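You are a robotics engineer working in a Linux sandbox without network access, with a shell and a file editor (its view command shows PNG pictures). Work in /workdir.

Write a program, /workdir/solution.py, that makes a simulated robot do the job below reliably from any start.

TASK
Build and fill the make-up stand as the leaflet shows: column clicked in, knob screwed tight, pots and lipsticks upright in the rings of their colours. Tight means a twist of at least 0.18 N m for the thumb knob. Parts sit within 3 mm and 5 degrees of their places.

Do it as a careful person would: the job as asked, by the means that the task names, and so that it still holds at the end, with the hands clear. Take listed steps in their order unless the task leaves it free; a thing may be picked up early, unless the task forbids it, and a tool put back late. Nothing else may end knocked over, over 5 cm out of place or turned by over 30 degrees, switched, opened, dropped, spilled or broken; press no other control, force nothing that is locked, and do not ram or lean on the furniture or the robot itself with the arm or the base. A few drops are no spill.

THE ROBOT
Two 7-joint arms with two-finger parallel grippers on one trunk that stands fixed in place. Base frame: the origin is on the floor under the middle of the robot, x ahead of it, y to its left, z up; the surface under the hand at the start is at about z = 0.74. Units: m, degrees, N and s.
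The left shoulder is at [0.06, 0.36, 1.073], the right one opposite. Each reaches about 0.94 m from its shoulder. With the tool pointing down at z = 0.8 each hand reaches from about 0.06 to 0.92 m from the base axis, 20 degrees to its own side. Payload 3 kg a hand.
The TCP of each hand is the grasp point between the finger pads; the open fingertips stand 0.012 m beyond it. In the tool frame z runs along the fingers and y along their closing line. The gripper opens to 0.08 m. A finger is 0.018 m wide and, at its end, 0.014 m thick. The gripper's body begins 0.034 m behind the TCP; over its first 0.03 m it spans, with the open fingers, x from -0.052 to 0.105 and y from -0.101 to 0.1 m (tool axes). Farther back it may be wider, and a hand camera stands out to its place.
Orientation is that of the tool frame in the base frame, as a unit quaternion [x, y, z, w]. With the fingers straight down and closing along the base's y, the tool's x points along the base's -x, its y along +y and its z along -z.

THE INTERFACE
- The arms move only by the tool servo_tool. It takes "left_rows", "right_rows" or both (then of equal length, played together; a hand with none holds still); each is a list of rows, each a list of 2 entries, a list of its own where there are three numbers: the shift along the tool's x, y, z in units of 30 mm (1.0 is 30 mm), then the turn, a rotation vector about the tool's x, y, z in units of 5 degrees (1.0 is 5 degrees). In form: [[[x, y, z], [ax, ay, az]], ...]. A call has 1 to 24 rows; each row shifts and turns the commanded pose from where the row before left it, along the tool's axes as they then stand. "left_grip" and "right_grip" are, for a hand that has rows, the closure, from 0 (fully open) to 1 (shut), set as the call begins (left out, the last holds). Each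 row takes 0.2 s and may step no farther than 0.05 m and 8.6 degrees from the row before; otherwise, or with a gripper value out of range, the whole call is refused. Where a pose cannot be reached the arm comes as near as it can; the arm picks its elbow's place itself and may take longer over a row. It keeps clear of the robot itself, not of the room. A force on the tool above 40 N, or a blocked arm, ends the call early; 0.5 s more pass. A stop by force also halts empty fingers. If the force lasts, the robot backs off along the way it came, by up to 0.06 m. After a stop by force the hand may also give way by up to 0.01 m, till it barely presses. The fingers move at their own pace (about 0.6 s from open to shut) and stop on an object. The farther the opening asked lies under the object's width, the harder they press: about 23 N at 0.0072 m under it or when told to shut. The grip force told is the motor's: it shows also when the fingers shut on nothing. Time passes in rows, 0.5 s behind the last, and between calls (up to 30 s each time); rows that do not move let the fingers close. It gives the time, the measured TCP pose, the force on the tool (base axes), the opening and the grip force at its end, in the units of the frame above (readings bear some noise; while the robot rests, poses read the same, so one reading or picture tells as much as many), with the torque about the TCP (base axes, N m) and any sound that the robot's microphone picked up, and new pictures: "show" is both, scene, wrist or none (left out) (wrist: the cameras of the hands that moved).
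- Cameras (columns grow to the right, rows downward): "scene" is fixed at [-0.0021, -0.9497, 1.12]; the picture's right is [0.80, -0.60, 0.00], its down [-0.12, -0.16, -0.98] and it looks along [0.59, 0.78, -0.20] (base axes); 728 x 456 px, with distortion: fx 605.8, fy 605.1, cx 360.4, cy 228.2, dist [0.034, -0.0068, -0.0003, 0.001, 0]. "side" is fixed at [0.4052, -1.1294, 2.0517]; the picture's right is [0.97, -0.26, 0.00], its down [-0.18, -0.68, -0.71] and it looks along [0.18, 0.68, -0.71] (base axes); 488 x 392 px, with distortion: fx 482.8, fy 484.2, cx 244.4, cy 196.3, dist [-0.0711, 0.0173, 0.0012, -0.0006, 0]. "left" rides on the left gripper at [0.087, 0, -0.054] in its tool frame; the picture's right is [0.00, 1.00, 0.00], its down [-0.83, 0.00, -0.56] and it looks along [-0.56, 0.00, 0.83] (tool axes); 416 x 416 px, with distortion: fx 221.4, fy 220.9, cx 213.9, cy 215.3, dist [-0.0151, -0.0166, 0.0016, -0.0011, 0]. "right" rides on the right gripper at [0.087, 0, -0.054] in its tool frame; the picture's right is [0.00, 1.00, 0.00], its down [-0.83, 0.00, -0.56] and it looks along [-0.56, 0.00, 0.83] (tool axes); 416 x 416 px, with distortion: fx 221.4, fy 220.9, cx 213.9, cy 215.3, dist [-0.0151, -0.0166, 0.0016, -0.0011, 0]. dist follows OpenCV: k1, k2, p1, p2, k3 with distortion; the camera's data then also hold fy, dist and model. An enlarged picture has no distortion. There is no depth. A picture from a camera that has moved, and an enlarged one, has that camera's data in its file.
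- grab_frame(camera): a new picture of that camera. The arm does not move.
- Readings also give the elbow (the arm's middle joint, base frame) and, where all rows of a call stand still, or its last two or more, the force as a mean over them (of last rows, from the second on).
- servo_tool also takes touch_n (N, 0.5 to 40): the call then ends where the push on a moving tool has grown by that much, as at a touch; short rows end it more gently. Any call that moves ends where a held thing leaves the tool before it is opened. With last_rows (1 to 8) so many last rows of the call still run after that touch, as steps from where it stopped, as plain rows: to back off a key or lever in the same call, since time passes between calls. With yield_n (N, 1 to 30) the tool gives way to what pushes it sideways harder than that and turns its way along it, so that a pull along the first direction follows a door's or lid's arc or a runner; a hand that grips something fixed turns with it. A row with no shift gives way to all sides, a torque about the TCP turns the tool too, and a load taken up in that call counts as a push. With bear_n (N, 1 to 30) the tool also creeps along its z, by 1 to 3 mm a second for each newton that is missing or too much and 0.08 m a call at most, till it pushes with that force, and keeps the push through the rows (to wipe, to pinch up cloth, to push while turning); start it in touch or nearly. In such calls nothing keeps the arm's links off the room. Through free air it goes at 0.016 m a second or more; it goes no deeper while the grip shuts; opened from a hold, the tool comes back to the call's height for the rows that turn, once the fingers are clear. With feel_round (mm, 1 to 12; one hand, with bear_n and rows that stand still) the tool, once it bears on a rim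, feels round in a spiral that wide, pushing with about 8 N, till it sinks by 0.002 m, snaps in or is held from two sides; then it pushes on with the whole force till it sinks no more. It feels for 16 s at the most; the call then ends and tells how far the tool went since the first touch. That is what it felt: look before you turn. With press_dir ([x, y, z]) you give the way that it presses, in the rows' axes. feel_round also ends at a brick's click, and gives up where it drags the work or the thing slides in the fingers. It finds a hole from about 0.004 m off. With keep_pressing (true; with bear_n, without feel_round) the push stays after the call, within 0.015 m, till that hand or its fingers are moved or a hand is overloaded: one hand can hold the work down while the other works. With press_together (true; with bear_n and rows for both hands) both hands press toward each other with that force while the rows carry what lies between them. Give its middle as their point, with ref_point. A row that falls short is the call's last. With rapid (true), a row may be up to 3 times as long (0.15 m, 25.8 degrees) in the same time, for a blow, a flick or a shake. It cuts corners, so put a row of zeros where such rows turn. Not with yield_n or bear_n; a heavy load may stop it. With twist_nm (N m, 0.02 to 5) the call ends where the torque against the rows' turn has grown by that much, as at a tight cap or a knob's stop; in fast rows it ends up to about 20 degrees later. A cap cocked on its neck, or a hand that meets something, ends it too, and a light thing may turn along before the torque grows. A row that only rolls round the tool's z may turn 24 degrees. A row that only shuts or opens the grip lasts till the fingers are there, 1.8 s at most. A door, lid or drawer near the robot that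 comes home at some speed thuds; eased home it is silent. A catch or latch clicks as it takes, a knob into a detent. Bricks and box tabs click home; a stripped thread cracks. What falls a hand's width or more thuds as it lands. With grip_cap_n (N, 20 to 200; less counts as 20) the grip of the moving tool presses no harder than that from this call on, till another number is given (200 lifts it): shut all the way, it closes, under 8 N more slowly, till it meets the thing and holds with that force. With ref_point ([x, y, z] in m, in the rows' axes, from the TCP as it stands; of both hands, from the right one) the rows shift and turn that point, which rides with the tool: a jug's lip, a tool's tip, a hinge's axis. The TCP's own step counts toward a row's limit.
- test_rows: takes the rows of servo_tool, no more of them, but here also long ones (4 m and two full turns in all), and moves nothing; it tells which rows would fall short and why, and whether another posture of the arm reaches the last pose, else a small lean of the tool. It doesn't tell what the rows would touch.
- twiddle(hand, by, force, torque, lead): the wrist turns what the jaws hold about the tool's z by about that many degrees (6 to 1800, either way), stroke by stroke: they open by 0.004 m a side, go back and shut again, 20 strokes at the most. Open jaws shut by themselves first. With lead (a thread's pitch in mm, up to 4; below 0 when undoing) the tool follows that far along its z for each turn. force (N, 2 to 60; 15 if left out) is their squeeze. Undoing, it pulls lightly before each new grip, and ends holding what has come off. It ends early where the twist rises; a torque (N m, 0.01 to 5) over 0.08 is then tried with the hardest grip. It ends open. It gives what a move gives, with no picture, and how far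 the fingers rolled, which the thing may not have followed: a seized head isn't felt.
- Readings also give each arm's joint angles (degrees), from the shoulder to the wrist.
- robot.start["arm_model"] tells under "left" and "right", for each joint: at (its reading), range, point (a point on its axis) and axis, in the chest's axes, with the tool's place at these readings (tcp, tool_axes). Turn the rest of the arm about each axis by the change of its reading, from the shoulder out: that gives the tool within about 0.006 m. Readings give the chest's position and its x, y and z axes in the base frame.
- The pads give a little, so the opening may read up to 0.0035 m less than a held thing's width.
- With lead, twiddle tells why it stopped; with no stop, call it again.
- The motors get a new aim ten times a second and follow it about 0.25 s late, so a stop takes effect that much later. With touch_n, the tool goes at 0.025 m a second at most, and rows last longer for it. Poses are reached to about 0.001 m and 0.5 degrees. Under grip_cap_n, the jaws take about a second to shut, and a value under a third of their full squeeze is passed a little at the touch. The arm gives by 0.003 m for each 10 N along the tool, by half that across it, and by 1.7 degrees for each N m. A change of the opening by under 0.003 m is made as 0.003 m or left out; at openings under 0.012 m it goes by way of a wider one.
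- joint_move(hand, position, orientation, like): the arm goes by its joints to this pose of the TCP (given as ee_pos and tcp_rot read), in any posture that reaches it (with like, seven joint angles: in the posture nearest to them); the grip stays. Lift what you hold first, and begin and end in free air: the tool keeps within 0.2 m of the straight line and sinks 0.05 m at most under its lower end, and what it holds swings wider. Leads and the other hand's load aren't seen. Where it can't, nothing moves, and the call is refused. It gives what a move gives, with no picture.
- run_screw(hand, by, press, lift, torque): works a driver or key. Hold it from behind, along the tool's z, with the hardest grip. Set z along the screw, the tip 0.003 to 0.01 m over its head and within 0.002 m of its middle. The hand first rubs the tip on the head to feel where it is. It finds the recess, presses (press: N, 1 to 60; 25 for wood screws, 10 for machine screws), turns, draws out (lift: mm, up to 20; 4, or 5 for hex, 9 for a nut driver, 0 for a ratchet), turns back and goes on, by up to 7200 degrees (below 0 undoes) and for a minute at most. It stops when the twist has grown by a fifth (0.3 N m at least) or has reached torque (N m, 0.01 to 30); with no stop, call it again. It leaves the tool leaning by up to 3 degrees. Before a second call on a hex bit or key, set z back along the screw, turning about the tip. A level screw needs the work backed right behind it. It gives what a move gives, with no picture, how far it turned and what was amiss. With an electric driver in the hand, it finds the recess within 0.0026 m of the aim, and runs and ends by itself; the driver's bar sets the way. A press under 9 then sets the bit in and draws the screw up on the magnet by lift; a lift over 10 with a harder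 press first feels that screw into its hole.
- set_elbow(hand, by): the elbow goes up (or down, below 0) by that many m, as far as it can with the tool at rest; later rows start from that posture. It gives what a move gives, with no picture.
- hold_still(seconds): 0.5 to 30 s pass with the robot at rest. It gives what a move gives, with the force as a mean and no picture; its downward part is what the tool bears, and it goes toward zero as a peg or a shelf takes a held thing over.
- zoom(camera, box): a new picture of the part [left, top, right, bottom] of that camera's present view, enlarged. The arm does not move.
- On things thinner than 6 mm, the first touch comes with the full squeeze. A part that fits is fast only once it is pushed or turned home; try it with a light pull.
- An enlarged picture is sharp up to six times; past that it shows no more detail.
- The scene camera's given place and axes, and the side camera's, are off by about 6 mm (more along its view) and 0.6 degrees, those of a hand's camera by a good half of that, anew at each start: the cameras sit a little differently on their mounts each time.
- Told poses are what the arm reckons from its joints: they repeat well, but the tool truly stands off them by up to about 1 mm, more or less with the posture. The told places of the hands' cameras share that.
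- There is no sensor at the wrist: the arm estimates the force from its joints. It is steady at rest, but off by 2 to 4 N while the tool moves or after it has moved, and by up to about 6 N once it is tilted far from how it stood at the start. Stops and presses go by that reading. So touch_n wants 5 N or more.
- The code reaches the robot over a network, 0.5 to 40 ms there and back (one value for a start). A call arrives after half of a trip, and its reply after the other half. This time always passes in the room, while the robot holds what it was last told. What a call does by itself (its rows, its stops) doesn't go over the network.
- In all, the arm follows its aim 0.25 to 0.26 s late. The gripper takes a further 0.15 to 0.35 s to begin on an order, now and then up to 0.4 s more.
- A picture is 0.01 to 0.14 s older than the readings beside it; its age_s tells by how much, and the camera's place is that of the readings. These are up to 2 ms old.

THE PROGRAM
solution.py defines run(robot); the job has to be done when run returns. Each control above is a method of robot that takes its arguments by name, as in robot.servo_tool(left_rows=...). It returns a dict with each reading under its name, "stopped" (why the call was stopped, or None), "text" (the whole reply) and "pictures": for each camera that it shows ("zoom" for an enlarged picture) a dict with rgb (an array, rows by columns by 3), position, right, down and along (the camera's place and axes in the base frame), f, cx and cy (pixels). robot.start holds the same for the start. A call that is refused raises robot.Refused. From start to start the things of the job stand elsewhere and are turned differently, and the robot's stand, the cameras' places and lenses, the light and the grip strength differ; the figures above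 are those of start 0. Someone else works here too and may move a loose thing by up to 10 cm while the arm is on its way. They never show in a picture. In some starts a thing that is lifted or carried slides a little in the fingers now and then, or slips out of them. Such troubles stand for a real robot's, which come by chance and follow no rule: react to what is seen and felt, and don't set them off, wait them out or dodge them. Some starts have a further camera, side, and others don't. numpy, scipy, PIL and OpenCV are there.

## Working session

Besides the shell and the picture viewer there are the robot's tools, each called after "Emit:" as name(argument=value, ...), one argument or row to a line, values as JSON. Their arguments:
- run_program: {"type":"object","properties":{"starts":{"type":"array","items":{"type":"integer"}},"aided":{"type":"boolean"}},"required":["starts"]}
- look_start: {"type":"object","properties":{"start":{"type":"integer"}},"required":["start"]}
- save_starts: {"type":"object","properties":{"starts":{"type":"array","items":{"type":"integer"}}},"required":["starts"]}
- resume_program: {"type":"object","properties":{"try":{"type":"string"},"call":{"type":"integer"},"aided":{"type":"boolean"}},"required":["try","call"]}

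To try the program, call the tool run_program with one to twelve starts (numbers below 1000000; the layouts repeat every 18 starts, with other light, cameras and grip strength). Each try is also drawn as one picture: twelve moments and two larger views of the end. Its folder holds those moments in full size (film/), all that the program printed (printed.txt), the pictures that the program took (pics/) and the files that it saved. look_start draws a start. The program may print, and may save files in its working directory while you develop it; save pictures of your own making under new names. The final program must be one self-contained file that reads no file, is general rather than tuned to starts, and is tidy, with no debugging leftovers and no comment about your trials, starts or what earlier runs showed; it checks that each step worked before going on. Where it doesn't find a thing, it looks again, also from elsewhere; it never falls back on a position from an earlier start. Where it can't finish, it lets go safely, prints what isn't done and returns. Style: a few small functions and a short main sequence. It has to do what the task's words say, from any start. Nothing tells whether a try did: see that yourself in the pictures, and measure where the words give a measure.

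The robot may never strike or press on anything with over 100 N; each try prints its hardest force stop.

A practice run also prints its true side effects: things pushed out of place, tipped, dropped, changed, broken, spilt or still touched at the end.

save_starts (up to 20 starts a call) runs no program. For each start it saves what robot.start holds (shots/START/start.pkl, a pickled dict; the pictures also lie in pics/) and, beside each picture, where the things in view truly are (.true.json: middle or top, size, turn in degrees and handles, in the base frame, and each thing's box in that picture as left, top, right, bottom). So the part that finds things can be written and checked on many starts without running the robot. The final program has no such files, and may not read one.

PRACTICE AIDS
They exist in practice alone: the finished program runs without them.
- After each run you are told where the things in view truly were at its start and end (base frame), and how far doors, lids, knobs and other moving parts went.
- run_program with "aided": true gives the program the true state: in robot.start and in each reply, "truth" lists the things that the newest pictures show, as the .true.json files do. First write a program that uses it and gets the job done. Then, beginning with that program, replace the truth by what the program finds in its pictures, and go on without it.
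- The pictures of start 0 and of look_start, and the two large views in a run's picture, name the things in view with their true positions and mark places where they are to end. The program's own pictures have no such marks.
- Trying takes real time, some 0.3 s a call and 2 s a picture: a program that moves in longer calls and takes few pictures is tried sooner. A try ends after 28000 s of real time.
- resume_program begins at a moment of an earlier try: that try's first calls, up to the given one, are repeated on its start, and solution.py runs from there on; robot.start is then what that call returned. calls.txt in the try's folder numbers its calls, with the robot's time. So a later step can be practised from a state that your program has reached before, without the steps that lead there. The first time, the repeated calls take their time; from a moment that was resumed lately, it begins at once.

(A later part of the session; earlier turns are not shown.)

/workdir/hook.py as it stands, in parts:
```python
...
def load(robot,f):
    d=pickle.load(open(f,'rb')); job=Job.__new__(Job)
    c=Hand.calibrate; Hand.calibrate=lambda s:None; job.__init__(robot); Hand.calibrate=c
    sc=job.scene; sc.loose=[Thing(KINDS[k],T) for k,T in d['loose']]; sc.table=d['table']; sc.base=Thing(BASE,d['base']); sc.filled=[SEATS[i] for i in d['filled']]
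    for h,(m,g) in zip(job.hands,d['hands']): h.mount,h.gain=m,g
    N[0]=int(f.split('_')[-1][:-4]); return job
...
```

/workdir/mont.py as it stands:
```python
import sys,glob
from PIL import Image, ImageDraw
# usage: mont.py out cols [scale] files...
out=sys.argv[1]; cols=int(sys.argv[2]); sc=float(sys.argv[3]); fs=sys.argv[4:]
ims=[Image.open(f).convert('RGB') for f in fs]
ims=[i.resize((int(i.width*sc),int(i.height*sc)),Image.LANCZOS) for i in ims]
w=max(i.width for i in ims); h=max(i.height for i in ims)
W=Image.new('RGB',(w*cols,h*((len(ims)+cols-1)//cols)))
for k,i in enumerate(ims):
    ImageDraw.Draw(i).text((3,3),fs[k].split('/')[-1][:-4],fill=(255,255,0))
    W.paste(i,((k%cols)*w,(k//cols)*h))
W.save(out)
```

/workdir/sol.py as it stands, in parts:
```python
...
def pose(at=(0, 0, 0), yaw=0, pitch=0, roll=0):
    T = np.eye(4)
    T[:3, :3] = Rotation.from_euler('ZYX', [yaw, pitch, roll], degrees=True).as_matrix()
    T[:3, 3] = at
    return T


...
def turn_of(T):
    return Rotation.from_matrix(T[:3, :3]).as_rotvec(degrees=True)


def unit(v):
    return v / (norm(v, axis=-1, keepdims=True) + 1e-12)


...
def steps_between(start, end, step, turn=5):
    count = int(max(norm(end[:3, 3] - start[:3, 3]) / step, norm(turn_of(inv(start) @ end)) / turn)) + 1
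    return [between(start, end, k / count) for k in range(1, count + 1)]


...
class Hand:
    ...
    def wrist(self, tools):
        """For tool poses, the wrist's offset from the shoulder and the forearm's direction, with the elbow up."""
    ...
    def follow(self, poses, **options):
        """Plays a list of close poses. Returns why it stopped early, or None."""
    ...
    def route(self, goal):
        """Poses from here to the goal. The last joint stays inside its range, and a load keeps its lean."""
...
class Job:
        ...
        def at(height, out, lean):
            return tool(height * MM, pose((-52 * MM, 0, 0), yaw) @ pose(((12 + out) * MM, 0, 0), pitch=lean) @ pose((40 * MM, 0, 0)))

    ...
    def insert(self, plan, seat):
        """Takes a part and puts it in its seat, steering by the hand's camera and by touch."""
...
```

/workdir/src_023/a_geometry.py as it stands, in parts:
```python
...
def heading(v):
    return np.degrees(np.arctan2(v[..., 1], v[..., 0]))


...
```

```bash
cd /workdir; sed -n '1,14p' runs/023_start144/log.txt | cut -c1-260; echo ...; grep -n -A9 '^\[298\]' runs/023_start144/log.txt | cut -c1-330; echo; sed -n '1,12p' runs/023_start152/log.txt | cut -c1-260; echo ...; awk -F'[][]' '$2>=235 && $2<=315' runs/023_start152/log.txt | cut -c1-330
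```

```text
[23] SURVEY 20 loose 0 filled; down: []
[23] GRASP base left cost 0.0 tilt 0 dir -24 cam 27 reach 0.597 at (717.3 190.6 781.8)
[27] fit base m0.83 (2.0 -0.5 0.0) (-0.0 -0.0 0.0) at (762.6 106.7 759.8) 
[30] lower 0.6 (-0.0 0.4) Fz 1
[36] failed base m0.13 (8.0 -2.3 -3.4) (0.0 -0.0 2.6) at (658.7 14.8 755.1) #1 (m0 0.08)
[36] TROUBLE the stand is not where it was elbow y 0.388
[62] SURVEY 20 loose 0 filled; down: []
[62] GRASP column left cost 7.8 tilt 50 dir 5 cam 5 reach 0.692 at (854.6 345.0 842.7)
[66] fit column m0.84 (0.3 -0.3 0.1) (-0.0 -0.0 -0.2) at (864.1 345.6 759.1) 
[69] lower -0.3 (-0.3 0.1) Fz 3
[75] lower -0.4 (-0.4 0.7) Fz -0
[78] GRASP column right cost 3.0 tilt 40 dir 0 cam -0 reach 0.687 at (643.1 220.0 759.3)
[80]    set_e l by=0.3 (451.3 461.0 1080.3) F (-2.2 -0.6 0.5) w45.6  
[84] fit column m0.59 (2.1 4.0 0.1) (0.0 -0.0 0.9) at (725.1 224.0 757.1) 
...
96:[298] fit base m0.67 (0.1 1.1 -1.4) (-0.0 0.0 -0.2) at (672.8 16.2 758.1) 
97:[298] seat divider m0.82 (-1.0 0.5 1.8) (0.2 0.4 -0.0) at (688.9 65.8 760.3) 
98:[298] GRASP divider left cost 2.7 tilt 15 dir 5 cam -175 reach 0.509 at (696.9 325.6 803.0)
99-[300]    set_e l by=0.3 (688.3 64.0 894.7) F (-1.6 -1.9 -1.6) w16.1  
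100-[302]    set_e l by=0.3 (698.2 325.0 883.6) F (-0.9 -1.6 0.6) w16.1  
101-[303] fit divider m0.76 (-0.4 -1.0 0.0) (0.0 0.0 0.1) at (696.6 324.7 747.0) 
102-[306] lower 0.0 (-0.2 0.5) Fz 1
103-[309]    set_e l by=0.3 (696.6 325.1 883.0) F (-0.9 -0.2 -0.5) w4.0  
104-[310] TROUBLE the left hand did not get there elbow y 0.555
105-[312]    set_e l by=0.3 (664.4 42.0 960.7) F (-0.8 -1.3 -0.1) w4.0  
106-[314]    set_e l by=0.3 (695.8 324.2 832.7) F (-1.6 0.9 -0.7) w4.0  
107-[316] lower -0.1 (0.2 0.2) Fz -1

[23] SURVEY 19 loose 0 filled; down: [('column', '(895.8 174.0 757.1)')]
[23] GRASP base left cost 0.0 tilt 0 dir -9 cam 14 reach 0.603 at (691.6 95.2 780.4)
[27] fit base m0.86 (2.0 0.8 0.1) (-0.0 0.0 -0.1) at (715.9 4.6 758.5) 
[30] lower -0.6 (0.6 -0.1) Fz 0
[36] failed base m0.12 (7.5 -6.2 -0.2) (-0.0 0.0 -3.1) at (659.5 -5.2 757.4) #1 (m0 0.07)
[36] TROUBLE the stand is not where it was elbow y 0.388
[62] SURVEY 20 loose 0 filled; down: [('column', '(894.9 174.4 757.1)')]
[62] GRASP column left cost 3.0 tilt 40 dir 16 cam 16 reach 0.691 at (873.8 168.5 759.4)
[66] fit column m0.61 (0.8 0.9 0.0) (0.0 -0.0 0.3) at (951.6 190.8 757.1) 
[69] lower -0.7 (-0.3 0.3) Fz -2
[72] held column m0.73 (0.8 -0.2 0.2) (0.4 2.2 -0.6)  
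[75]    set_e l by=0.3 (679.5 0.4 879.1) F (0.4 0.6 -2.2) w34.1  
...
[235] fit base m0.74 (1.4 -0.1 -0.1) (-0.0 -0.0 -0.1) at (680.6 0.8 757.9) 
[235] seat divider m0.85 (-0.2 0.7 -2.5) (0.5 0.3 -0.0) at (629.7 12.8 755.4) 
[235] GRASP divider left cost 1.2 tilt 15 dir 7 cam -173 reach 0.454 at (635.2 449.9 803.0)
[237]    set_e l by=0.3 (632.3 11.7 900.5) F (1.2 0.0 -0.8) w16.1  
[238]    servo l  (636.0 449.7 938.7) F (0.1 0.0 -1.3) w16.1 the arm was blocked the left forearm leant on something, up to 28 N stops so far: 1
[238] TROUBLE the left hand did not get there elbow y 0.556
[239]    servo l  (636.0 449.7 938.5) F (-0.1 -1.0 -0.9) w16.1  the left forearm leant on something, up to 14 N stops so far: 1
[240]    servo l left_=0.6487499999999999 (635.2 448.7 938.3) F (0.0 -0.4 -1.4) w28.1 the arm was blocked (forearm on something outside) the left forearm leant on something, up to 33 N stops so far: 2
[241]    servo l  (635.3 448.8 938.3) F (-0.3 -0.4 -1.1) w28.1  the left forearm leant on something, up to 8 N stops so far: 2
[242]    servo l  (635.0 450.3 1018.3) F (0.2 -0.6 -1.0) w28.1  the left forearm leant on something, up to 10 N stops so far: 2
[243]    servo r  (449.3 -459.3 1081.4) F (1.3 1.0 0.3) w53.8  stops so far: 2
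[244]    servo l left_=0.0 (635.6 449.2 1018.0) F (0.2 0.1 -0.6) w80.1  stops so far: 2
[245]    set_e l by=0.3 (635.5 449.2 1017.8) F (0.4 -0.9 -0.7) w80.1  stops so far: 2
[246]    servo l  (608.8 29.5 1050.9) F (0.2 -0.3 0.2) w80.1  stops so far: 2
[247]    set_e l by=0.3 (608.9 29.8 1051.0) F (1.1 -2.0 -0.4) w80.1  stops so far: 2
[251]    set_e l by=0.3 (608.9 30.0 1050.6) F (1.2 -0.2 -0.6) w80.1  stops so far: 2
[252]    servo l  (669.7 220.7 1050.4) F (0.4 -0.6 -0.8) w80.1  stops so far: 2
[253]    set_e l by=0.3 (669.6 220.3 1049.9) F (0.6 -0.1 -0.8) w80.1  stops so far: 2
[255]    servo l  (630.4 390.4 1049.8) F (0.4 0.2 -0.4) w80.1  stops so far: 2
[257]    servo l  (449.0 459.1 1079.9) F (1.3 -0.7 0.4) w80.1  stops so far: 2
[258]    set_e l by=0.3 (449.4 459.4 1079.7) F (0.5 -1.1 -0.7) w80.1  stops so far: 2
[259]    servo r right=0.0 (449.3 -458.9 1081.7) F (0.6 1.4 0.4) w79.8  stops so far: 2
[260]    servo r  (609.7 -89.0 1050.2) F (1.2 1.3 -0.3) w79.8  stops so far: 2
[264]    servo r  (670.5 -280.6 1048.2) F (1.8 1.4 -0.3) w79.8  stops so far: 2
[266]    servo r  (629.8 -450.0 1050.6) F (1.5 1.7 -0.2) w79.8  stops so far: 2
[268]    servo r  (449.6 -459.1 1079.0) F (1.3 0.2 -1.2) w79.8  stops so far: 2
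[268] survey seat divider m1.00 True (0.7 0.6 -3.9)
[268] survey seat divider m0.00 True (-0.6 0.0 -2.0)
[268] survey seat divider m0.00 True (-0.1 0.1 -0.7)
[268] survey seat divider m0.00 True (0.3 0.2 -2.6)
[268] SURVEY 14 loose 6 filled; down: []
[268] GRASP divider left cost 2.7 tilt 15 dir 7 cam -173 reach 0.452 at (640.9 392.2 810.0)
[269]    servo l left_=0.8 (449.3 459.1 1080.0) F (-0.1 0.1 -1.9) w15.6  stops so far: 2
[270]    servo l  (641.1 393.2 888.9) F (0.1 1.1 -1.4) w15.6  stops so far: 2
[271]    set_e l by=0.3 (641.3 393.2 890.1) F (0.7 -0.3 -0.4) w15.6  stops so far: 2
[272] fit divider m0.80 (0.2 0.0 0.0) (-0.0 -0.0 -0.1) at (641.1 392.3 747.0) 
[273]    servo l  (641.2 391.7 869.7) F (1.4 -1.6 0.1) w15.6  stops so far: 2
[274]    servo l touch=7 (641.3 391.5 814.7) F (0.6 -0.3 -0.6) w15.6  stops so far: 2
[275]    servo l touch=7 (641.7 392.6 809.7) F (1.8 0.3 0.2) w15.6  stops so far: 2
[275] lower -0.3 (0.6 0.3) Fz 0
[276]    servo l left_=1.0 (641.7 392.6 809.8) F (1.7 0.3 0.3) w3.9  stops so far: 2
[277]    servo l  (640.6 393.4 890.6) F (-0.3 -1.4 -0.5) w3.9  stops so far: 2
[278]    set_e l by=0.3 (641.1 392.6 890.3) F (0.9 -0.5 -1.3) w3.9  stops so far: 2
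[279]    servo l  (691.6 51.2 936.2) F (1.8 -0.6 -0.8) w3.9  stops so far: 2
[280]    set_e l by=0.3 (692.0 51.1 936.9) F (0.7 -0.8 -0.5) w3.9  stops so far: 2
[281] fit base m0.79 (0.9 1.6 -0.0) (-0.0 -0.0 -0.0) at (682.1 1.5 758.2) 
[282]    servo l  (693.1 51.8 925.3) F (1.1 -0.2 -0.2) w3.9  stops so far: 2
[283]    servo l  (694.1 52.8 925.0) F (-0.1 -0.5 -0.6) w3.9  stops so far: 2
[284]    servo l  (693.2 51.4 924.9) F (1.0 -1.4 -0.4) w3.9  stops so far: 2
[285] held divider m0.69 (-0.2 0.0 -0.3) (-0.0 0.1 -0.2)  
[286] fit base m0.84 (-0.2 -0.3 -0.1) (-0.0 0.0 -0.1) at (681.9 1.2 758.1) 
[287]    servo l  (694.2 54.3 910.8) F (0.7 -0.2 -0.4) w3.9  stops so far: 2
[288]    servo l  (693.7 53.7 910.7) F (0.5 0.3 0.3) w3.9  stops so far: 2
[289]    servo l touch=7 (693.4 54.0 896.9) F (1.4 -1.2 0.5) w3.9  stops so far: 2
[290]    servo l touch=7 (694.0 54.3 868.6) F (0.7 -1.6 -0.8) w3.9  stops so far: 2
[291]    servo l touch=7 (693.5 55.0 853.2) F (2.3 1.4 1.4) w3.9  stops so far: 2
[292]    servo l touch=7 (693.8 52.8 829.5) F (1.0 3.9 1.2) w3.9  stops so far: 2
[293]    servo l touch=7 (693.1 51.2 820.9) F (1.6 2.9 0.3) w3.9 touch stops so far: 2
[293] lower 0.9 (0.0 0.1) Fz 0
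[294]    servo l left_=0.80125 (692.1 49.8 820.9) F (0.5 -1.2 -0.2) w16.1  stops so far: 2
[295]    servo l  (692.0 49.7 820.8) F (0.5 -1.2 -0.2) w16.1  stops so far: 2
[296]    servo l  (692.4 49.3 901.2) F (0.9 0.2 -0.6) w16.1  stops so far: 2
[297] fit base m0.79 (0.4 0.3 -0.3) (-0.0 0.0 0.2) at (682.3 1.5 757.8) 
[297] seat divider m0.78 (0.2 0.9 2.2) (1.0 -0.6 0.0) at (693.7 53.2 760.0) 
[297] GRASP divider left cost 3.7 tilt 0 dir 93 cam -174 reach 0.497 at (634.4 450.0 810.0)
[298]    servo l left_=0.8 (692.3 49.0 900.8) F (0.8 0.1 -1.0) w16.1  stops so far: 2
[299]    set_e l by=0.3 (692.2 48.8 901.1) F (0.3 -0.5 -0.4) w16.1  stops so far: 2
[300]    servo l  (635.2 451.1 889.7) F (0.8 -0.2 -0.2) w16.1  stops so far: 2
[301]    set_e l by=0.3 (635.1 450.6 890.3) F (0.5 -0.8 0.4) w16.1  stops so far: 2
[302] fit divider m0.84 (-0.3 0.2 0.0) (0.0 0.0 0.2) at (634.1 450.2 747.0) 
[303]    servo l  (633.8 450.1 870.6) F (0.3 -1.2 0.5) w16.1  stops so far: 2
[304]    servo l touch=7 (634.3 450.0 813.9) F (1.5 -1.3 0.6) w16.1  stops so far: 2
[305]    servo l touch=7 (633.9 450.6 809.7) F (0.1 -0.8 -0.9) w16.1  stops so far: 2
[305] lower -0.3 (-0.2 0.4) Fz -1
[306]    servo l left_=1.0 (633.9 450.7 809.8) F (0.5 -0.6 -0.6) w3.6  stops so far: 2
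[307]    servo l  (634.1 450.7 890.4) F (-0.2 -0.2 -0.5) w3.6  stops so far: 2
[308]    set_e l by=0.3 (634.0 450.4 890.1) F (0.6 -0.2 -1.1) w3.6  stops so far: 2
[309]    servo l  (669.2 -13.1 967.5) F (0.1 -1.7 -1.0) w3.6  stops so far: 2
[309] TROUBLE the left hand did not get there elbow y 0.556
[310]    servo l  (669.0 -13.2 967.1) F (0.8 -0.2 -1.6) w3.6  stops so far: 2
[311]    set_e l by=0.3 (669.0 -13.2 967.1) F (0.7 -0.1 -1.6) w3.6  stops so far: 2
[312]    servo l  (647.7 282.1 903.7) F (0.9 -1.1 -0.7) w3.6 the arm was blocked (forearm on something outside) the left forearm leant on something, up to 50 N stops so far: 3
[312] TROUBLE the left hand did not get there elbow y 0.588
[313]    servo l touch=7 (647.5 281.8 843.3) F (0.4 -1.8 -0.6) w3.6 the arm was blocked the left forearm leant on something, up to 22 N stops so far: 4
[313] lower 33.5 (-0.2 -0.3) Fz -1
[314]    servo l left_=0.805 (647.9 282.3 843.1) F (0.0 -1.0 -0.7) w15.6  the left forearm leant on something, up to 10 N stops so far: 4
[315]    servo l  (647.9 282.3 843.1) F (-0.1 -1.3 -0.6) w15.6  the left forearm leant on something, up to 9 N stops so far: 4
```

```bash
cd /workdir; ls runs/023_start144 | grep -v '^fit_\|^state_\|^views_'; sed -n '298,304p' runs/023_start144/calls.txt | cut -c1-600; python3 -c "
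import pickle
d=pickle.load(open('shots/0/start.pkl','rb'))
import pprint; pprint.pprint(d['arm_model']['left'],width=200)
"; cat hook.py | grep -c joint; ls -la runs/023_start144/pics | head -5
```

```text
calls.txt
film
film.png
log.txt
pics
printed.txt
solution.py
298 542.3 s zoom
299 543.9 s servo_tool
300 544.9 s set_elbow
301 550.0 s servo_tool
302 551.1 s set_elbow
303 551.2 s zoom
304 552.1 s servo_tool
{'at': [0.09, -0.66, -0.31, 131.77, -0.01, 48.94, -0.23],
 'axis': [[0.0, 0.0, -1.0], [0.0016, 1.0, 0.0], [0.0116, 0.0, -0.9999], [-0.0039, 1.0, -0.0001], [-0.7535, -0.0029, 0.6575], [-0.0037, 1.0, 0.0001], [0.0008, -0.0001, 1.0]],
 'point': [[0.06, 0.36, 0.0], [0.06, 0.36, 0.0], [0.0563, 0.36, 0.316], [0.1388, 0.3603, 0.3169], [0.4824, 0.3616, 0.1266], [0.4824, 0.3616, 0.1266], [0.5703, 0.362, 0.0196]],
 'range': [[-164.0, 164.0], [-99.0, 99.0], [-164.0, 164.0], [6.0, 174.0], [-164.0, 164.0], [-33.0, 179.0], [-209.0, 119.0]],
 'slides': [False, False, False, False, False, False, False],
 'tcp': [0.5702, 0.362, -0.0804],
 'tool_axes': [[-1.0, 0.0003, 0.0008], [0.0003, 1.0, 0.0001], [-0.0008, 0.0001, -1.0]]}
0
total 65496
drwxr-xr-x 2 agent agent  20480 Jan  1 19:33 .
drwxr-xr-x 4 agent agent  12288 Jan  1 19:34 ..
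-rw-r--r-- 1 agent agent    274 Jan  1  1970 000_left.json
-rw-r--r-- 1 agent agent 232130 Jan  1  1970 000_left.png
```

```bash
cd /workdir; cat > solution.py <<'E'
import sys; sys.path.insert(0,'/workdir')
import numpy as np, sol
from sol import *
def run(robot):
    h=Hand(robot,'left',None); last=[robot.start]
    rd=h.read
    def read(r): last[0]=r; return rd(r)
    h.read=read
    def show(tag,goal=None):
        r=last[0]; off=np.cross(unit(h.wrist(h.pose)[0]*[1,1,0]),h.elbow-h.shoulder)[2]
        print(tag,np.round(r['left_joint angles']).astype(int),'el',np.round(h.elbow,2),'off %.2f'%off,'turn %.0f'%h.yaw(h.pose)[1],'' if goal is None else 'err %.0f %.0f'%(1000*norm(goal[:3,3]-h.pose[:3,3]),norm(turn_of(inv(goal)@h.pose))),r['stopped'] or '')
    def go(at,yaw,pitch=0):
        goal=pose(at,yaw)@pose(pitch=180+pitch); c=[h.pose,*h.route(goal),goal]
        h.follow([T for a,b in zip(c,c[1:]) for T in steps_between(a,b,0.035,8)]); show('go %s %d %d'%(at[:2],yaw,pitch),goal)
    def el(by):
        h.read(robot.set_elbow(hand='left',by=by)); show('elbow %.2f'%by)
    T=(0.65,0.38,1.0); S=(0.67,0.0,1.0)
    show('start')
    for yaw in (-19,-109,-199,57,71):
        go(T,5,-15); go(S,yaw,-15)
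    el(0.3); go(T,5,-15); el(0.3); el(0.05); el(0.02)
    print(last[0]['text'][-300:])
    q=Rotation.from_matrix(h.pose[:3,:3]).as_quat()
    h.read(robot.joint_move(hand='left',position=h.pose[:3,3].tolist(),orientation=q.tolist(),like=robot.start['left_joint angles'])); show('jm'); print(last[0]['time'])
    go(S,71,-15); go(S,71,0); go(S,-109,0); go(T,5,0)
    for k in range(4): go((0.66,0.11,1.05),0); go((0.72,0.3,1.05),0); go((0.68,0.47,1.05),0); go((0.45,0.46,1.08),0)
E
```

```text
(no output)
```

Emit:
run_program(
  starts=[0],
)

```text
start 0: the program ran to its end; ended at 108 s after 39 calls; force stops 0; side effects: none; picture: runs/024_start0/film.png
truly, at the start (base frame, m): stand base middle [0.762, 0.107, 0.759], turned -173.0 degrees; pink balm pot middle [0.772, -0.184, 0.765], turned -20.0 degrees; green balm pot middle [0.861, -0.066, 0.758], turned 52.0 degrees; pink balm pot middle [0.928, -0.285, 0.758], turned -140.0 degrees; green balm pot middle [0.759, -0.305, 0.765], turned 122.0 degrees; bamboo divider middle [0.681, 0.499, 0.782], turned 5.0 degrees; bamboo divider middle [0.687, 0.442, 0.782], turned 5.0 degrees; bamboo divider middle [0.692, 0.384, 0.782], turned 5.0 degrees; bamboo divider middle [0.698, 0.326, 0.782], turned 5.0 degrees; upper deck middle [0.82, 0.473, 0.762], turned -85.0 degrees; red-cased lipstick middle [0.713, -0.176, 0.783], turned -159.0 degrees; purple-cased lipstick middle [0.582, -0.174, 0.776], turned -23.0 degrees; orange-cased lipstick middle [0.772, -0.122, 0.783], turned 71.0 degrees; red-cased lipstick middle [0.585, -0.225, 0.776], turned -112.0 degrees; purple-cased lipstick middle [0.574, -0.135, 0.776], turned -162.0 degrees; orange-cased lipstick middle [0.824, -0.237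, 0.783], turned -19.0 degrees
truly, at the end (base frame, m): stand base middle [0.762, 0.107, 0.759], turned -173.0 degrees; pink balm pot middle [0.772, -0.184, 0.765], turned -20.0 degrees; green balm pot middle [0.861, -0.066, 0.758], turned 52.0 degrees; pink balm pot middle [0.928, -0.285, 0.758], turned -140.0 degrees; green balm pot middle [0.759, -0.305, 0.765], turned 122.0 degrees; bamboo divider middle [0.681, 0.499, 0.782], turned 5.0 degrees; bamboo divider middle [0.687, 0.442, 0.782], turned 5.0 degrees; bamboo divider middle [0.692, 0.384, 0.782], turned 5.0 degrees; bamboo divider middle [0.698, 0.326, 0.782], turned 5.0 degrees; upper deck middle [0.82, 0.473, 0.762], turned -85.0 degrees; red-cased lipstick middle [0.713, -0.176, 0.783], turned -159.0 degrees; purple-cased lipstick middle [0.582, -0.174, 0.776], turned -23.0 degrees; orange-cased lipstick middle [0.772, -0.122, 0.783], turned 71.0 degrees; red-cased lipstick middle [0.585, -0.225, 0.776], turned -112.0 degrees; purple-cased lipstick middle [0.574, -0.135, 0.776], turned -162.0 degrees; orange-cased lipstick middle [0.824, -0.237, 0.783], turned -19.0 degrees
0.17 0.36 1.38] off 0.00 turn 49  
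elbow 0.05 [ -2   6   0 127  -1  32   4] el [0.17 0.36 1.38] off 0.00 turn 49  
elbow 0.02 [ -2   6   0 127  -1  32   4] el [0.17 0.36 1.38] off 0.00 turn 49  
 -1.1, -1.1]
right_wrist_torque: [-0.09, 0.09, 0.03]
right_grip_width: 0.08
right_grip_force: 0.1
right_joint angles: [9.0, 5.1, 5.9, 125.4, -0.7, 49.6, 15.4]
right_elbow: [0.167, -0.334, 1.3798]
chest position: [-0.0002, 0.0002, 1.073]
chest axes: [[1.0, 0.0, 0.0], [0.0, 1.0, 0.0], [0.0, 0.0, 1.0]]
jm [ -2   6   0 127  -1  32   4] el [0.17 0.36 1.38] off 0.00 turn 49  
49.4
go (0.67, 0.0) 71 -15 [ 32  35   2  79 -17  71 111] el [0.27 0.22 1.28] off 0.00 turn 147 err 1 0 
go (0.67, 0.0) 71 0 [ 25  32   7  83  -4  64 104] el [0.27 0.25 1.3 ] off 0.01 turn 147 err 1 0 
go (0.67, 0.0) -109 0 [  4  38  36  82 -22  68 -67] el [0.3  0.3  1.28] off 0.07 turn -33 err 1 1 
go (0.65, 0.38) 5 0 [-15  12  14 115  -3  54   5] el [0.2  0.38 1.37] off 0.01 turn 48 err 0 1 
go (0.66, 0.11) 0 0 [  1  21  25  96 -10  66  29] el [0.24 0.32 1.34] off 0.03 turn 68 err 1 0 
go (0.72, 0.3) 0 0 [-11  22  19  93  -8  66  10] el [0.25 0.37 1.34] off 0.03 turn 50 err 1 0 
go (0.68, 0.47) 0 0 [-22  16  13 102  -4  63  -8] el [0.22 0.4  1.36] off 0.02 turn 35 err 1 0 
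go (0.45, 0.46) 0 0 [-26 -26  11 144   6  62 -19] el [0.01 0.32 1.39] off -0.03 turn 31 err 1 0 
go (0.66, 0.11) 0 0 [ -5  21  32  96 -12  66  30] el [0.24 0.33 1.34] off 0.05 turn 68 err 1 0 
go (0.72, 0.3) 0 0 [-18  23  28  93 -11  67  12] el [0.25 0.38 1.34] off 0.04 turn 50 err 1 0 
go (0.68, 0.47) 0 0 [-30  16  22 102  -7  64  -6] el [0.22 0.41 1.36] off 0.03 turn 35 err 1 0 
go (0.45, 0.46) 0 0 [-34 -27  18 144   9  63 -22] el [0.01 0.3  1.39] off -0.05 turn 31 err 0 0 
go (0.66, 0.11) 0 0 [-12  24  41  96 -17  67  33] el [0.25 0.35 1.34] off 0.06 turn 68 err 1 0 
go (0.72, 0.3) 0 0 [-26  25  37  93 -16  67  15] el [0.26 0.4  1.33] off 0.06 turn 50 err 2 0 
go (0.68, 0.47) 0 0 [-41  18  35 101 -11  64  -3] el [0.21 0.43 1.35] off 0.04 turn 35 err 1 0 
go (0.45, 0.46) 0 0 [-44 -30  27 144  15  63 -27] el [0.02 0.27 1.38] off -0.08 turn 31 err 1 0 
go (0.66, 0.11) 0 0 [-20  28  51  95 -23  68  37] el [0.26 0.37 1.33] off 0.08 turn 68 err 4 0 
go (0.72, 0.3) 0 0 [-33  28  47  92 -22  69  18] el [0.26 0.42 1.32] off 0.08 turn 50 err 1 0 
go (0.68, 0.47) 0 0 [-52  21  48 101 -18  65   1] el [0.21 0.45 1.35] off 0.07 turn 35 err 1 0 
go (0.45, 0.46) 0 0 [-55 -32  36 143  21  66 -32] el [0.04 0.24 1.38] off -0.11 turn 31 err 1 0
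```

```bash
cd /workdir; head -16 runs/024_start0/printed.txt
```

```text
start [  0  -1   0 132   0  49   0] el [0.14 0.36 1.39] off -0.00 turn 45  
go (0.65, 0.38) 5 -15 [ -1   6  -1 127  -1  32   4] el [0.17 0.36 1.38] off -0.00 turn 48 err 1 0 
go (0.67, 0.0) -19 -15 [ 21  26  11  99 -12  42  20] el [0.25 0.27 1.32] off 0.02 turn 57 err 2 0 
go (0.65, 0.38) 5 -15 [ -1   6  -1 127  -1  32   3] el [0.17 0.36 1.38] off -0.00 turn 48 err 1 0 
go (0.67, 0.0) -109 -15 [  9  33  24  86   2  60 -81] el [0.29 0.29 1.3 ] off 0.04 turn -33 err 3 1 
go (0.65, 0.38) 5 -15 [ -1   6  -1 127  -1  32   4] el [0.17 0.36 1.38] off -0.00 turn 48 err 1 0 
go (0.67, 0.0) -199 -15 [  14   48   28   58  -16   92 -161] el [0.33 0.25 1.23] off 0.04 turn -124 err 1 0 
go (0.65, 0.38) 5 -15 [ -2   6   0 127  -2  32   5] el [0.17 0.36 1.38] off 0.00 turn 48 err 2 0 
go (0.67, 0.0) 57 -15 [ 31  33   4  83 -19  66  99] el [0.26 0.23 1.3 ] off 0.01 turn 132 err 1 0 
go (0.65, 0.38) 5 -15 [ -2   6   0 127  -1  32   4] el [0.17 0.36 1.38] off 0.00 turn 48 err 1 0 
go (0.67, 0.0) 71 -15 [ 32  35   3  78 -17  72 111] el [0.27 0.22 1.28] off 0.00 turn 146 err 1 0 
elbow 0.30 [ 32  35   3  78 -17  72 111] el [0.27 0.22 1.28] off 0.00 turn 146  
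go (0.65, 0.38) 5 -15 [ -2   6   0 127  -1  32   4] el [0.17 0.36 1.38] off 0.00 turn 49 err 2 1 
elbow 0.30 [ -2   6   0 127  -1  32   4] el [0.17 0.36 1.38] off 0.00 turn 49  
elbow 0.05 [ -2   6   0 127  -1  32   4] el [0.17 0.36 1.38] off 0.00 turn 49  
elbow 0.02 [ -2   6   0 127  -1  32   4] el [0.17 0.36 1.38] off 0.00 turn 49  
```

```bash
cd /workdir; python3 - <<'E'
s=open('solution.py').read()
i=s.index("    show('start')")
s=s[:i]+'''    def jm():
        q=Rotation.from_matrix(h.pose[:3,:3]).as_quat(); j=np.array(last[0]['left_joint angles']); t=last[0]['time']; goal=h.pose
        like=[-heading(h.pose[:3,3]-h.shoulder),j[1],0,j[3],0,j[5],h.yaw(h.pose)[1]-45]
        h.read(robot.joint_move(hand='left',position=h.pose[:3,3].tolist(),orientation=q.tolist(),like=[float(x) for x in like])); show('jm %.1fs'%(last[0]['time']-t),goal)
    def loop(n):
        for k in range(n):
            for at in ((0.66,0.11,1.05),(0.72,0.3,1.05),(0.68,0.47,1.05),(0.45,0.46,1.08)): go(at,0,0,False)
    loop(3); go(S,0); el(0.3); el(0.3); el(0.02); jm(); go(T,0)
    loop(3); go(S,-109,-15); el(0.3); jm()
    loop(3); go(T,0); el(0.3); jm()
    for k in range(2):
        for yaw in (-19,-109,-199,57): go(T,5,-15,False); go(S,5,-15,False); go(S,yaw,-15,False)
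        go(T,5,-15)
'''
s=s.replace("def go(at,yaw,pitch=0):","def go(at,yaw,pitch=0,p=True):").replace("; show('go %s","; p and show('go %s")
open('solution.py','w').write(s)
E
```

```text
(no output)
```

Emit:
run_program(
  starts=[0],
)

```text
start 0: the program ran to its end; ended at 218 s after 78 calls; force stops 0; side effects: none; picture: runs/025_start0/film.png
truly, at the start (base frame, m): stand base middle [0.762, 0.107, 0.759], turned -173.0 degrees; pink balm pot middle [0.772, -0.184, 0.765], turned -20.0 degrees; green balm pot middle [0.861, -0.066, 0.758], turned 52.0 degrees; pink balm pot middle [0.928, -0.285, 0.758], turned -140.0 degrees; green balm pot middle [0.759, -0.305, 0.765], turned 122.0 degrees; bamboo divider middle [0.681, 0.499, 0.782], turned 5.0 degrees; bamboo divider middle [0.687, 0.442, 0.782], turned 5.0 degrees; bamboo divider middle [0.692, 0.384, 0.782], turned 5.0 degrees; bamboo divider middle [0.698, 0.326, 0.782], turned 5.0 degrees; upper deck middle [0.82, 0.473, 0.762], turned -85.0 degrees; red-cased lipstick middle [0.713, -0.176, 0.783], turned -159.0 degrees; purple-cased lipstick middle [0.582, -0.174, 0.776], turned -23.0 degrees; orange-cased lipstick middle [0.772, -0.122, 0.783], turned 71.0 degrees; red-cased lipstick middle [0.585, -0.225, 0.776], turned -112.0 degrees; purple-cased lipstick middle [0.574, -0.135, 0.776], turned -162.0 degrees; orange-cased lipstick middle [0.824, -0.237, 0.783], turned -19.0 degrees
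truly, at the end (base frame, m): stand base middle [0.762, 0.107, 0.759], turned -173.0 degrees; pink balm pot middle [0.772, -0.184, 0.765], turned -20.0 degrees; green balm pot middle [0.861, -0.066, 0.758], turned 52.0 degrees; pink balm pot middle [0.928, -0.285, 0.758], turned -140.0 degrees; green balm pot middle [0.759, -0.305, 0.765], turned 122.0 degrees; bamboo divider middle [0.681, 0.499, 0.782], turned 5.0 degrees; bamboo divider middle [0.687, 0.442, 0.782], turned 5.0 degrees; bamboo divider middle [0.692, 0.384, 0.782], turned 5.0 degrees; bamboo divider middle [0.698, 0.326, 0.782], turned 5.0 degrees; upper deck middle [0.82, 0.473, 0.762], turned -85.0 degrees; red-cased lipstick middle [0.713, -0.176, 0.783], turned -159.0 degrees; purple-cased lipstick middle [0.582, -0.174, 0.776], turned -23.0 degrees; orange-cased lipstick middle [0.772, -0.122, 0.783], turned 71.0 degrees; red-cased lipstick middle [0.585, -0.225, 0.776], turned -112.0 degrees; purple-cased lipstick middle [0.574, -0.135, 0.776], turned -162.0 degrees; orange-cased lipstick middle [0.824, -0.237, 0.783], turned -19.0 degrees
go (0.67, 0.0) 0 0 [  6  36  32  83 -20  67  41] el [0.3  0.29 1.29] off 0.06 turn 76 err 2 0 
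elbow 0.30 [ 12  34  24  83 -14  66  38] el [0.29 0.28 1.29] off 0.04 turn 76  
elbow 0.30 [ 12  34  24  83 -14  66  38] el [0.29 0.28 1.29] off 0.04 turn 76  
elbow 0.02 [ 12  34  24  83 -14  66  38] el [0.29 0.28 1.29] off 0.04 turn 76  
jm 1.3s [29 32  2 83 -1 65 31] el [0.27 0.24 1.3 ] off 0.00 turn 76 err 0 0 
go (0.65, 0.38) 0 0 [  6  12  -8 115   2  54  -3] el [0.2  0.36 1.37] off -0.01 turn 43 err 2 0 
go (0.67, 0.0) -109 -15 [ 13  32  18  86   6  61 -84] el [0.28 0.28 1.3 ] off 0.03 turn -33 err 2 1 
elbow 0.30 [ 13  32  18  86   6  60 -84] el [0.28 0.28 1.3 ] off 0.03 turn -33  
jm 1.1s [ 21  31   8  86  13  61 -88] el [0.28 0.27 1.3 ] off 0.01 turn -33 err 0 0 
go (0.65, 0.38) 0 0 [  4  11  -6 115   1  54  -3] el [0.2  0.36 1.37] off -0.01 turn 43 err 2 0 
elbow 0.30 [  4  11  -6 115   1  54  -3] el [0.2  0.36 1.37] off -0.01 turn 43  
jm 0.8s [ -1  11  -1 115   0  54  -2] el [0.2  0.36 1.37] off -0.00 turn 43 err 0 0 
go (0.65, 0.38) 5 -15 [-32   7  30 127  -8  33   8] el [0.17 0.38 1.38] off 0.02 turn 48 err 1 0 
go (0.65, 0.38) 5 -15 [-60  11  59 127 -18  34  16] el [0.17 0.41 1.38] off 0.05 turn 48 err 2 0
```

```bash
cd /workdir; cat > lg.sh <<'E'
# usage: lg.sh run start from to
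awk -F'[][]' -v a=$3 -v b=$4 '$2>=a && $2<=b' runs/$1_start$2/log.txt | grep -v 'set_e' | sed 's/stops so far: [0-9]*//' | cut -c1-${5:-230}
E
sh lg.sh 023 146 677 722 420; echo; sh lg.sh 023 151 426 471 420; echo; grep -h twidd runs/023_start{145,149,155}/log.txt | cut -c1-400
```

```text
[677] GRASP knob left cost 0.0 tilt 0 dir 177 cam -135 reach 0.658 at (798.9 346.5 773.0)
[681] fit knob m0.72 (2.5 0.8 0.1) (-0.0 0.0 -0.0) at (801.4 347.3 747.1) 
[684] lower -0.3 (-0.3 0.3) Fz -0
[688] fit deck m0.86 (-1.0 -1.0 0.4) (-0.0 0.0 0.1) at (647.2 16.8 844.1) 
[691] held knob m0.80 (0.8 0.1 -0.7) (0.3 0.3 0.0)  
[692] fit deck m0.84 (0.0 -0.0 -0.1) (-0.0 0.0 -0.1) at (647.2 16.7 843.9) 
[696] lower 7.8 (0.6 0.8) Fz -0
[697]    twidd l by=1080 force=20 torqu=0.25 lead=1.25 (647.8 17.6 904.7) F (1.3 -1.0 0.5) w45.1  fingers rolled: 1080.0 strokes: 7
[698]    twidd l by=1080 force=20 torqu=0.25 lead=1.25 (648.2 17.4 902.3) F (0.9 -1.0 -0.6) w45.1  fingers rolled: 930.0 strokes: 6
[699]    twidd l by=1080 force=20 torqu=0.25 lead=1.25 (648.8 19.0 901.9) F (1.5 -1.1 -0.9) w45.2 the twist at the wrist rose to the torque asked for fingers rolled: 135.0 strokes: 3
[720] TROUBLE the knob does not get tight elbow y 0.481

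[426] GRASP knob left cost 0.0 tilt 0 dir 179 cam 180 reach 0.445 at (581.2 345.0 766.0)
[429] fit knob m0.56 (1.1 0.9 0.1) (-0.0 -0.0 -0.0) at (582.2 345.9 740.1) 
[432] lower 0.1 (0.5 0.9) Fz 2
[436] fit deck m0.82 (1.9 1.5 -0.5) (-0.0 0.0 0.0) at (647.4 1.1 844.0) 
[440] held knob m0.75 (1.0 0.1 -0.4) (0.1 -0.5 0.0)  
[441] fit deck m0.77 (0.3 0.1 -0.3) (-0.0 0.0 0.1) at (647.7 1.3 843.7) 
[445] lower 7.7 (-0.9 -0.2) Fz 2
[446]    twidd l by=1080 force=20 torqu=0.25 lead=1.25 (645.6 -0.4 904.4) F (1.5 2.2 0.3) w45.0  fingers rolled: 1020.0 strokes: 7
[447]    twidd l by=1080 force=20 torqu=0.25 lead=1.25 (646.5 -0.0 903.0) F (2.1 1.3 0.5) w45.0  fingers rolled: 900.0 strokes: 6
[448]    twidd l by=1080 force=20 torqu=0.25 lead=1.25 (646.2 0.8 902.4) F (0.8 0.5 0.2) w45.0 the twist at the wrist rose to the torque asked for fingers rolled: 241.0 strokes: 4
[469] TROUBLE the knob does not get tight elbow y 0.405

[455]    twidd l by=1080 force=20 torqu=0.25 lead=1.25 (650.9 18.3 902.8) F (-0.4 1.0 -0.8) w45.4  fingers rolled: 1080.0 strokes: 7
[456]    twidd l by=1080 force=20 torqu=0.25 lead=1.25 (651.3 18.0 899.9) F (0.0 0.6 -0.5) w45.1  fingers rolled: 930.0 strokes: 6
[457]    twidd l by=1080 force=20 torqu=0.25 lead=1.25 (650.8 17.8 899.7) F (-0.4 1.2 -0.2) w45.3 the twist at the wrist rose to the torque asked for fingers rolled: 135.0 strokes: 3
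[325]    twidd l by=1080 force=20 torqu=0.25 lead=1.25 (651.2 -4.3 903.2) F (0.3 0.5 -0.4) w45.0  fingers rolled: 1080.0 strokes: 7
[326]    twidd l by=1080 force=20 torqu=0.25 lead=1.25 (651.0 -3.8 900.4) F (1.3 0.1 0.5) w45.0  fingers rolled: 930.0 strokes: 6
[327]    twidd l by=1080 force=20 torqu=0.25 lead=1.25 (650.6 -3.6 900.1) F (-0.2 0.1 0.5) w45.4 the twist at the wrist rose to the torque asked for fingers rolled: 136.0 strokes: 3
[364]    twidd l by=1080 force=20 torqu=0.25 lead=1.25 (640.9 62.1 904.3) F (-0.6 -0.7 1.1) w45.3  fingers rolled: 1030.0 strokes: 7
[365]    twidd l by=1080 force=20 torqu=0.25 lead=1.25 (640.8 62.7 901.1) F (-0.4 0.7 1.9) w45.3  fingers rolled: 900.0 strokes: 6
[366]    twidd l by=1080 force=20 torqu=0.25 lead=1.25 (640.7 62.7 900.3) F (-1.6 0.0 1.0) w46.2 the twist at the wrist rose to the torque asked for fingers rolled: 257.0 strokes: 4
```

```bash
cd /workdir; sh lg.sh 023 146 23 192; sh lg.sh 023 146 380 445; ls runs/023_start146/fit_*column.jpg | head -20 | xargs -n1 basename | tr '\n' ' '
```

```text
[23] SURVEY 20 loose 0 filled; down: []
[23] GRASP base left cost 0.0 tilt 0 dir -24 cam 145 reach 0.644 at (712.9 42.0 781.3)
[26] fit base m0.91 (2.3 1.7 0.1) (-0.0 0.0 -0.3) at (769.6 120.4 759.4) 
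[29] lower 0.7 (0.6 0.7) Fz 0
[36] fit base m0.89 (-1.0 -1.1 -1.4) (-0.0 0.0 0.6) at (647.3 16.7 758.3) 
[36] GRASP column left cost 8.0 tilt 50 dir 1 cam 1 reach 0.699 at (860.6 348.4 842.7)
[40] fit column m0.87 (2.4 1.9 0.1) (-0.0 0.0 89.9) at (872.1 350.5 759.1) #5 (m0 0.76)
[40] GRASP column left cost 8.5 tilt 50 dir 1 cam 1 reach 0.701 at (862.9 350.3 842.8)
[43] fit column m0.90 (-0.2 -0.6 0.1) (0.0 0.0 0.7) at (871.9 349.9 759.2) 
[46] lower 0.4 (0.1 -0.6) Fz 1
[52] lower 0.2 (0.1 -0.4) Fz 1
[55] GRASP column right cost 3.0 tilt 40 dir 0 cam -0 reach 0.687 at (643.1 220.0 759.3)
[61] fit column m0.53 (0.5 0.9 0.1) (-0.0 -0.0 0.3) at (723.5 220.9 757.1) 
[64] lower -0.2 (-0.6 0.6) Fz -0
[67] failed column m0.23 (-4.6 0.2 18.2) (-0.5 -1.3 0.8)  #4 (m0 0.08)
[67] TROUBLE the column has shifted in the fingers elbow y 0.388
[68]    servo l  (450.8 461.0 1079.4) F (1.4 -0.2 -0.2) w46.1 the held thing left the tool 
[69] TROUBLE the column has slipped out of the fingers elbow y 0.388
[101] SURVEY 20 loose 0 filled; down: [('column', '(590.9 272.1 757.1)')]
[101] GRASP column left cost 4.4 tilt 40 dir 16 cam 16 reach 0.457 at (571.7 266.6 757.1)
[106] failed column m0.29 (-0.3 0.3 0.0) (-86.6 -24.4 -0.4) at (646.3 288.4 757.1) #1 (m0 0.29)
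[106] TROUBLE the column is not where it was elbow y 0.481
[136] SURVEY 20 loose 0 filled; down: [('column', '(589.9 273.4 757.0)')]
[136] GRASP column left cost 6.0 tilt 40 dir 16 cam 16 reach 0.453 at (568.8 267.5 759.3)
[142] fit column m0.36 (0.2 0.4 0.0) (0.0 -0.0 0.3) at (646.0 289.6 757.1) 
[145] lower 0.1 (1.0 -0.4) Fz -0
[148] held column m0.68 (3.1 0.2 -0.7) (-0.5 9.4 0.8)  #4 (m0 0.43)
[148] TROUBLE the column sits badly in the hand elbow y 0.481
[154] lower 2.0 (0.0 -0.9) Fz 1
[181] SURVEY 20 loose 0 filled; down: [('column', '(588.2 272.1 757.2)')]
[181] GRASP column left cost 7.3 tilt 40 dir 16 cam 16 reach 0.454 at (569.0 266.5 757.2)
[185] fit column m0.50 (2.5 2.2 0.1) (0.0 -0.0 1.0) at (646.3 290.6 757.3) 
[188] lower -0.5 (-0.6 0.4) Fz 0
[191] held column m0.73 (-0.6 0.2 -0.1) (-0.4 5.2 0.6)  #1 (m0 0.67)
[191] TROUBLE the column sits badly in the hand elbow y 0.481
[380] SURVEY 20 loose 0 filled; down: [('column', '(589.1 275.8 757.1)')]
[380] GRASP column left cost 15.0 tilt 40 dir 20 cam 20 reach 0.452 at (568.6 268.1 759.4)
[384] fit column m0.57 (2.0 1.3 0.1) (0.0 -0.0 0.6) at (645.4 297.4 757.1) 
[387] lower 0.5 (-0.9 -0.4) Fz -0
[390] held column m0.76 (-1.8 0.3 1.2) (-0.3 6.1 0.4)  #1 (m0 0.68)
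[390] TROUBLE the column sits badly in the hand elbow y 0.481
[394] lower -1.1 (-1.0 -0.6) Fz 1
[420] SURVEY 20 loose 0 filled; down: [('column', '(597.4 278.2 757.1)')]
[420] GRASP column left cost 2.9 tilt 40 dir 21 cam 21 reach 0.459 at (577.0 270.3 759.4)
[424] fit column m0.52 (-4.5 -0.5 0.1) (-83.6 -33.3 0.8) at (647.0 298.7 757.2) #1 (m0 0.35)
[424] GRASP column left cost 16.3 tilt 40 dir 22 cam 22 reach 0.458 at (574.8 269.2 757.2)
[427] fit column m0.53 (-1.5 -0.2 0.1) (0.0 -0.0 -0.1) at (645.5 298.5 757.3) 
[430] lower 0.6 (-0.1 0.4) Fz -0
[433] held column m0.72 (0.4 0.1 -1.0) (-0.1 3.0 0.1)  
[436] fit base m0.86 (2.7 1.7 -1.8) (-0.0 0.0 -0.1) at (649.1 17.7 758.5) 
[440] held column m0.75 (-0.3 -0.1 0.3) (0.1 -0.1 0.1)  
[441] fit base m0.87 (0.2 -0.0 -0.5) (-0.0 0.0 0.1) at (649.3 17.7 758.0) 
[445] lower -0.2 (0.5 -0.0) Fz 1
fit_040_column.jpg fit_043_column.jpg fit_061_column.jpg fit_067_column.jpg fit_106_column.jpg fit_142_column.jpg fit_148_column.jpg fit_185_column.jpg fit_191_column.jpg fit_226_column.jpg fit_232_column.jpg fit_265_column.jpg fit_271_column.jpg fit_304_column.jpg fit_310_column.jpg fit_344_column.jpg fit_350_column.jpg fit_384_column.jpg fit_390_column.jpg fit_424_column.jpg 
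```

```bash
cd /workdir; for d in runs/023_*; do echo "$(basename $d | cut -c10-): $(grep 'held column' $d/log.txt | sed 's/.*m0\.[0-9]* //; s/#.*//' | head -12 | tr '\n' ' ' | tr -s ' ')"; done; sh lg.sh 023 158 40 122 | grep -v 'fit base'; python3 mont.py v/m.jpg 4 0.45 runs/023_start146/fit_{061,067,142,148,185,191,433,440}_column.jpg
```

```text
144: (0.7 -0.2 -1.4) (-0.3 1.7 0.3) (0.2 0.0 0.0) (0.1 -0.2 -0.1) 
145: (0.6 0.0 -0.6) (-0.1 0.7 0.1) (-0.1 -0.0 0.5) (0.0 -0.2 -0.1) 
146: (3.1 0.2 -0.7) (-0.5 9.4 0.8) (-0.6 0.2 -0.1) (-0.4 5.2 0.6) (-1.8 -0.0 0.1) (-0.1 5.7 0.1) (-1.0 0.1 -0.6) (-0.1 4.9 0.0) (-1.5 0.2 -0.0) (-0.0 5.8 -0.1) (1.6 0.1 -1.1) (-0.4 5.9 0.4) (-1.8 0.3 1.2) (-0.3 6.1 0.4) (0.4 0.1 -1.0) (-0.1 3.0 0.1) (-0.3 -0.1 0.3) (0.1 -0.1 0.1) 
148: (0.9 -0.0 -0.9) (0.0 0.7 0.1) (-0.0 -0.0 0.4) (0.1 -0.2 -0.1) 
149: (-1.6 0.1 2.0) (-0.3 3.9 0.5) (0.2 -0.2 0.3) (0.1 -0.5 -0.2) 
151: (0.8 -0.0 0.1) (0.0 0.9 -0.1) (0.4 0.0 -0.2) (-0.1 -0.5 0.1) 
152: (0.8 -0.2 0.2) (0.4 2.2 -0.6) (0.3 0.1 -0.0) (0.0 -0.5 0.1) 
155: (0.5 -0.0 0.2) (-0.2 1.9 0.4) (0.5 -0.1 -0.1) (-0.0 -0.8 -0.2) 
158: (0.2 0.1 0.8) (-68.8 0.0 -58.0) (-0.2 -0.0 0.4) (-0.0 0.7 0.1) (0.1 -0.0 0.7) (-0.0 -0.8 -0.0) (0.0 -0.0 0.0) (-0.1 0.2 -0.0) (-0.1 0.1 -0.8) (-0.0 -1.9 -0.1) (0.0 0.0 -0.3) (-0.1 0.2 -0.1) (-0.2 0.0 -0.5) (-0.1 -2.5 -0.1) (0.0 0.0 -0.0) (-0.1 -0.2 -0.0) (-0.4 0.0 -0.0) (-0.0 -3.3 -0.1) (-2.3 0.1 1.0) (-0.2 4.1 0.5) (0.3 -0.1 -0.1) (0.0 -0.9 -0.0) 
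161: (0.4 -0.1 0.4) (-0.0 1.1 0.0) (0.6 0.1 -0.3) (0.0 -0.9 -0.1) 
[40] fit column m0.48 (1.0 -0.5 -0.2) (-0.0 0.0 93.0) at (843.1 436.0 758.8) #6 (m0 0.33)
[40] GRASP column left cost 1.3 tilt 50 dir 85 cam -95 reach 0.698 at (843.1 436.0 836.8)
[43] fit column m0.54 (0.3 0.4 -0.2) (-0.0 0.0 -0.7) at (843.4 436.4 758.7) 
[46] lower 0.2 (-0.2 0.3) Fz 0
[49] held column m0.54 (0.2 0.1 0.8) (-68.8 0.0 -58.0)  #5 (m0 0.52)
[55] held column m0.57 (-0.2 -0.0 0.4) (-0.0 0.7 0.1)  
[60] lower 11.1 (-0.2 0.2) Fz -0
[61]    servo l bear_=8 feel_=4 (644.2 122.5 846.4) F (-2.7 0.2 8.1) w34.0  the left tool went since the first touch: [0.0, 0.0008, -0.0011]
[62] lower 9.9 (0.1 0.2) Fz 1
[63]    servo l bear_=8 feel_=4 (644.9 123.2 846.0) F (-4.8 0.2 10.8) w34.0  the left tool went since the first touch: [0.001, 0.001, -0.0004]
[64] lower 9.6 (0.2 -0.5) Fz 2
[65] held column m0.52 (0.1 -0.0 0.7) (-0.0 -0.8 -0.0)  
[74] held column m0.47 (0.0 -0.0 0.0) (-0.1 0.2 -0.0)  
[79] lower 8.8 (-0.1 0.3) Fz 2
[80]    servo l bear_=8 feel_=4 (644.7 124.0 845.2) F (0.1 2.5 8.1) w34.0  the left tool went since the first touch: [0.0009, 0.0013, -0.0008]
[81] lower 8.2 (-0.9 -0.5) Fz 3
[82]    servo l bear_=8 feel_=4 (645.2 122.5 844.9) F (-4.2 -1.4 9.7) w34.0  the left tool went since the first touch: [0.0008, -0.0006, -0.0004]
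[83] lower 7.8 (0.0 0.4) Fz 2
[84] held column m0.47 (-0.1 0.1 -0.8) (-0.0 -1.9 -0.1)  
[93] held column m0.51 (0.0 0.0 -0.3) (-0.1 0.2 -0.1)  
[98] lower 9.0 (-0.3 -0.3) Fz 1
[99]    servo l bear_=8 feel_=4 (643.5 117.7 844.1) F (1.3 0.5 7.9) w34.0  the left tool went since the first touch: [-0.0002, -0.0039, -0.0012]
[100] lower 7.6 (-1.2 0.7) Fz 2
[101]    servo l bear_=8 feel_=4 (641.5 117.9 843.6) F (-2.0 -3.6 7.8) w34.0  the left tool went since the first touch: [-0.0013, -0.0003, -0.0006]
[102] lower 7.2 (0.1 0.9) Fz 1
[103] held column m0.48 (-0.2 0.0 -0.5) (-0.1 -2.5 -0.1)  
[112] held column m0.46 (0.0 0.0 -0.0) (-0.1 -0.2 -0.0)  
[115] lower 8.3 (0.1 -0.0) Fz 1
[116]    servo l bear_=8 feel_=4 (642.4 120.4 843.1) F (-2.5 -1.1 7.7) w34.0  the left tool went since the first touch: [-0.0018, -0.0015, -0.001]
[117] lower 7.0 (-0.1 0.0) Fz 1
[118]    servo l bear_=8 feel_=4 (641.2 120.9 842.6) F (-1.2 1.4 8.0) w34.0  the left tool went since the first touch: [-0.0009, 0.0002, -0.0006]
[119] lower 6.5 (0.7 -0.8) Fz 2
[120] held column m0.47 (-0.4 0.0 -0.0) (-0.0 -3.3 -0.1)  
[121] TROUBLE the column does not go in elbow y 0.390
```

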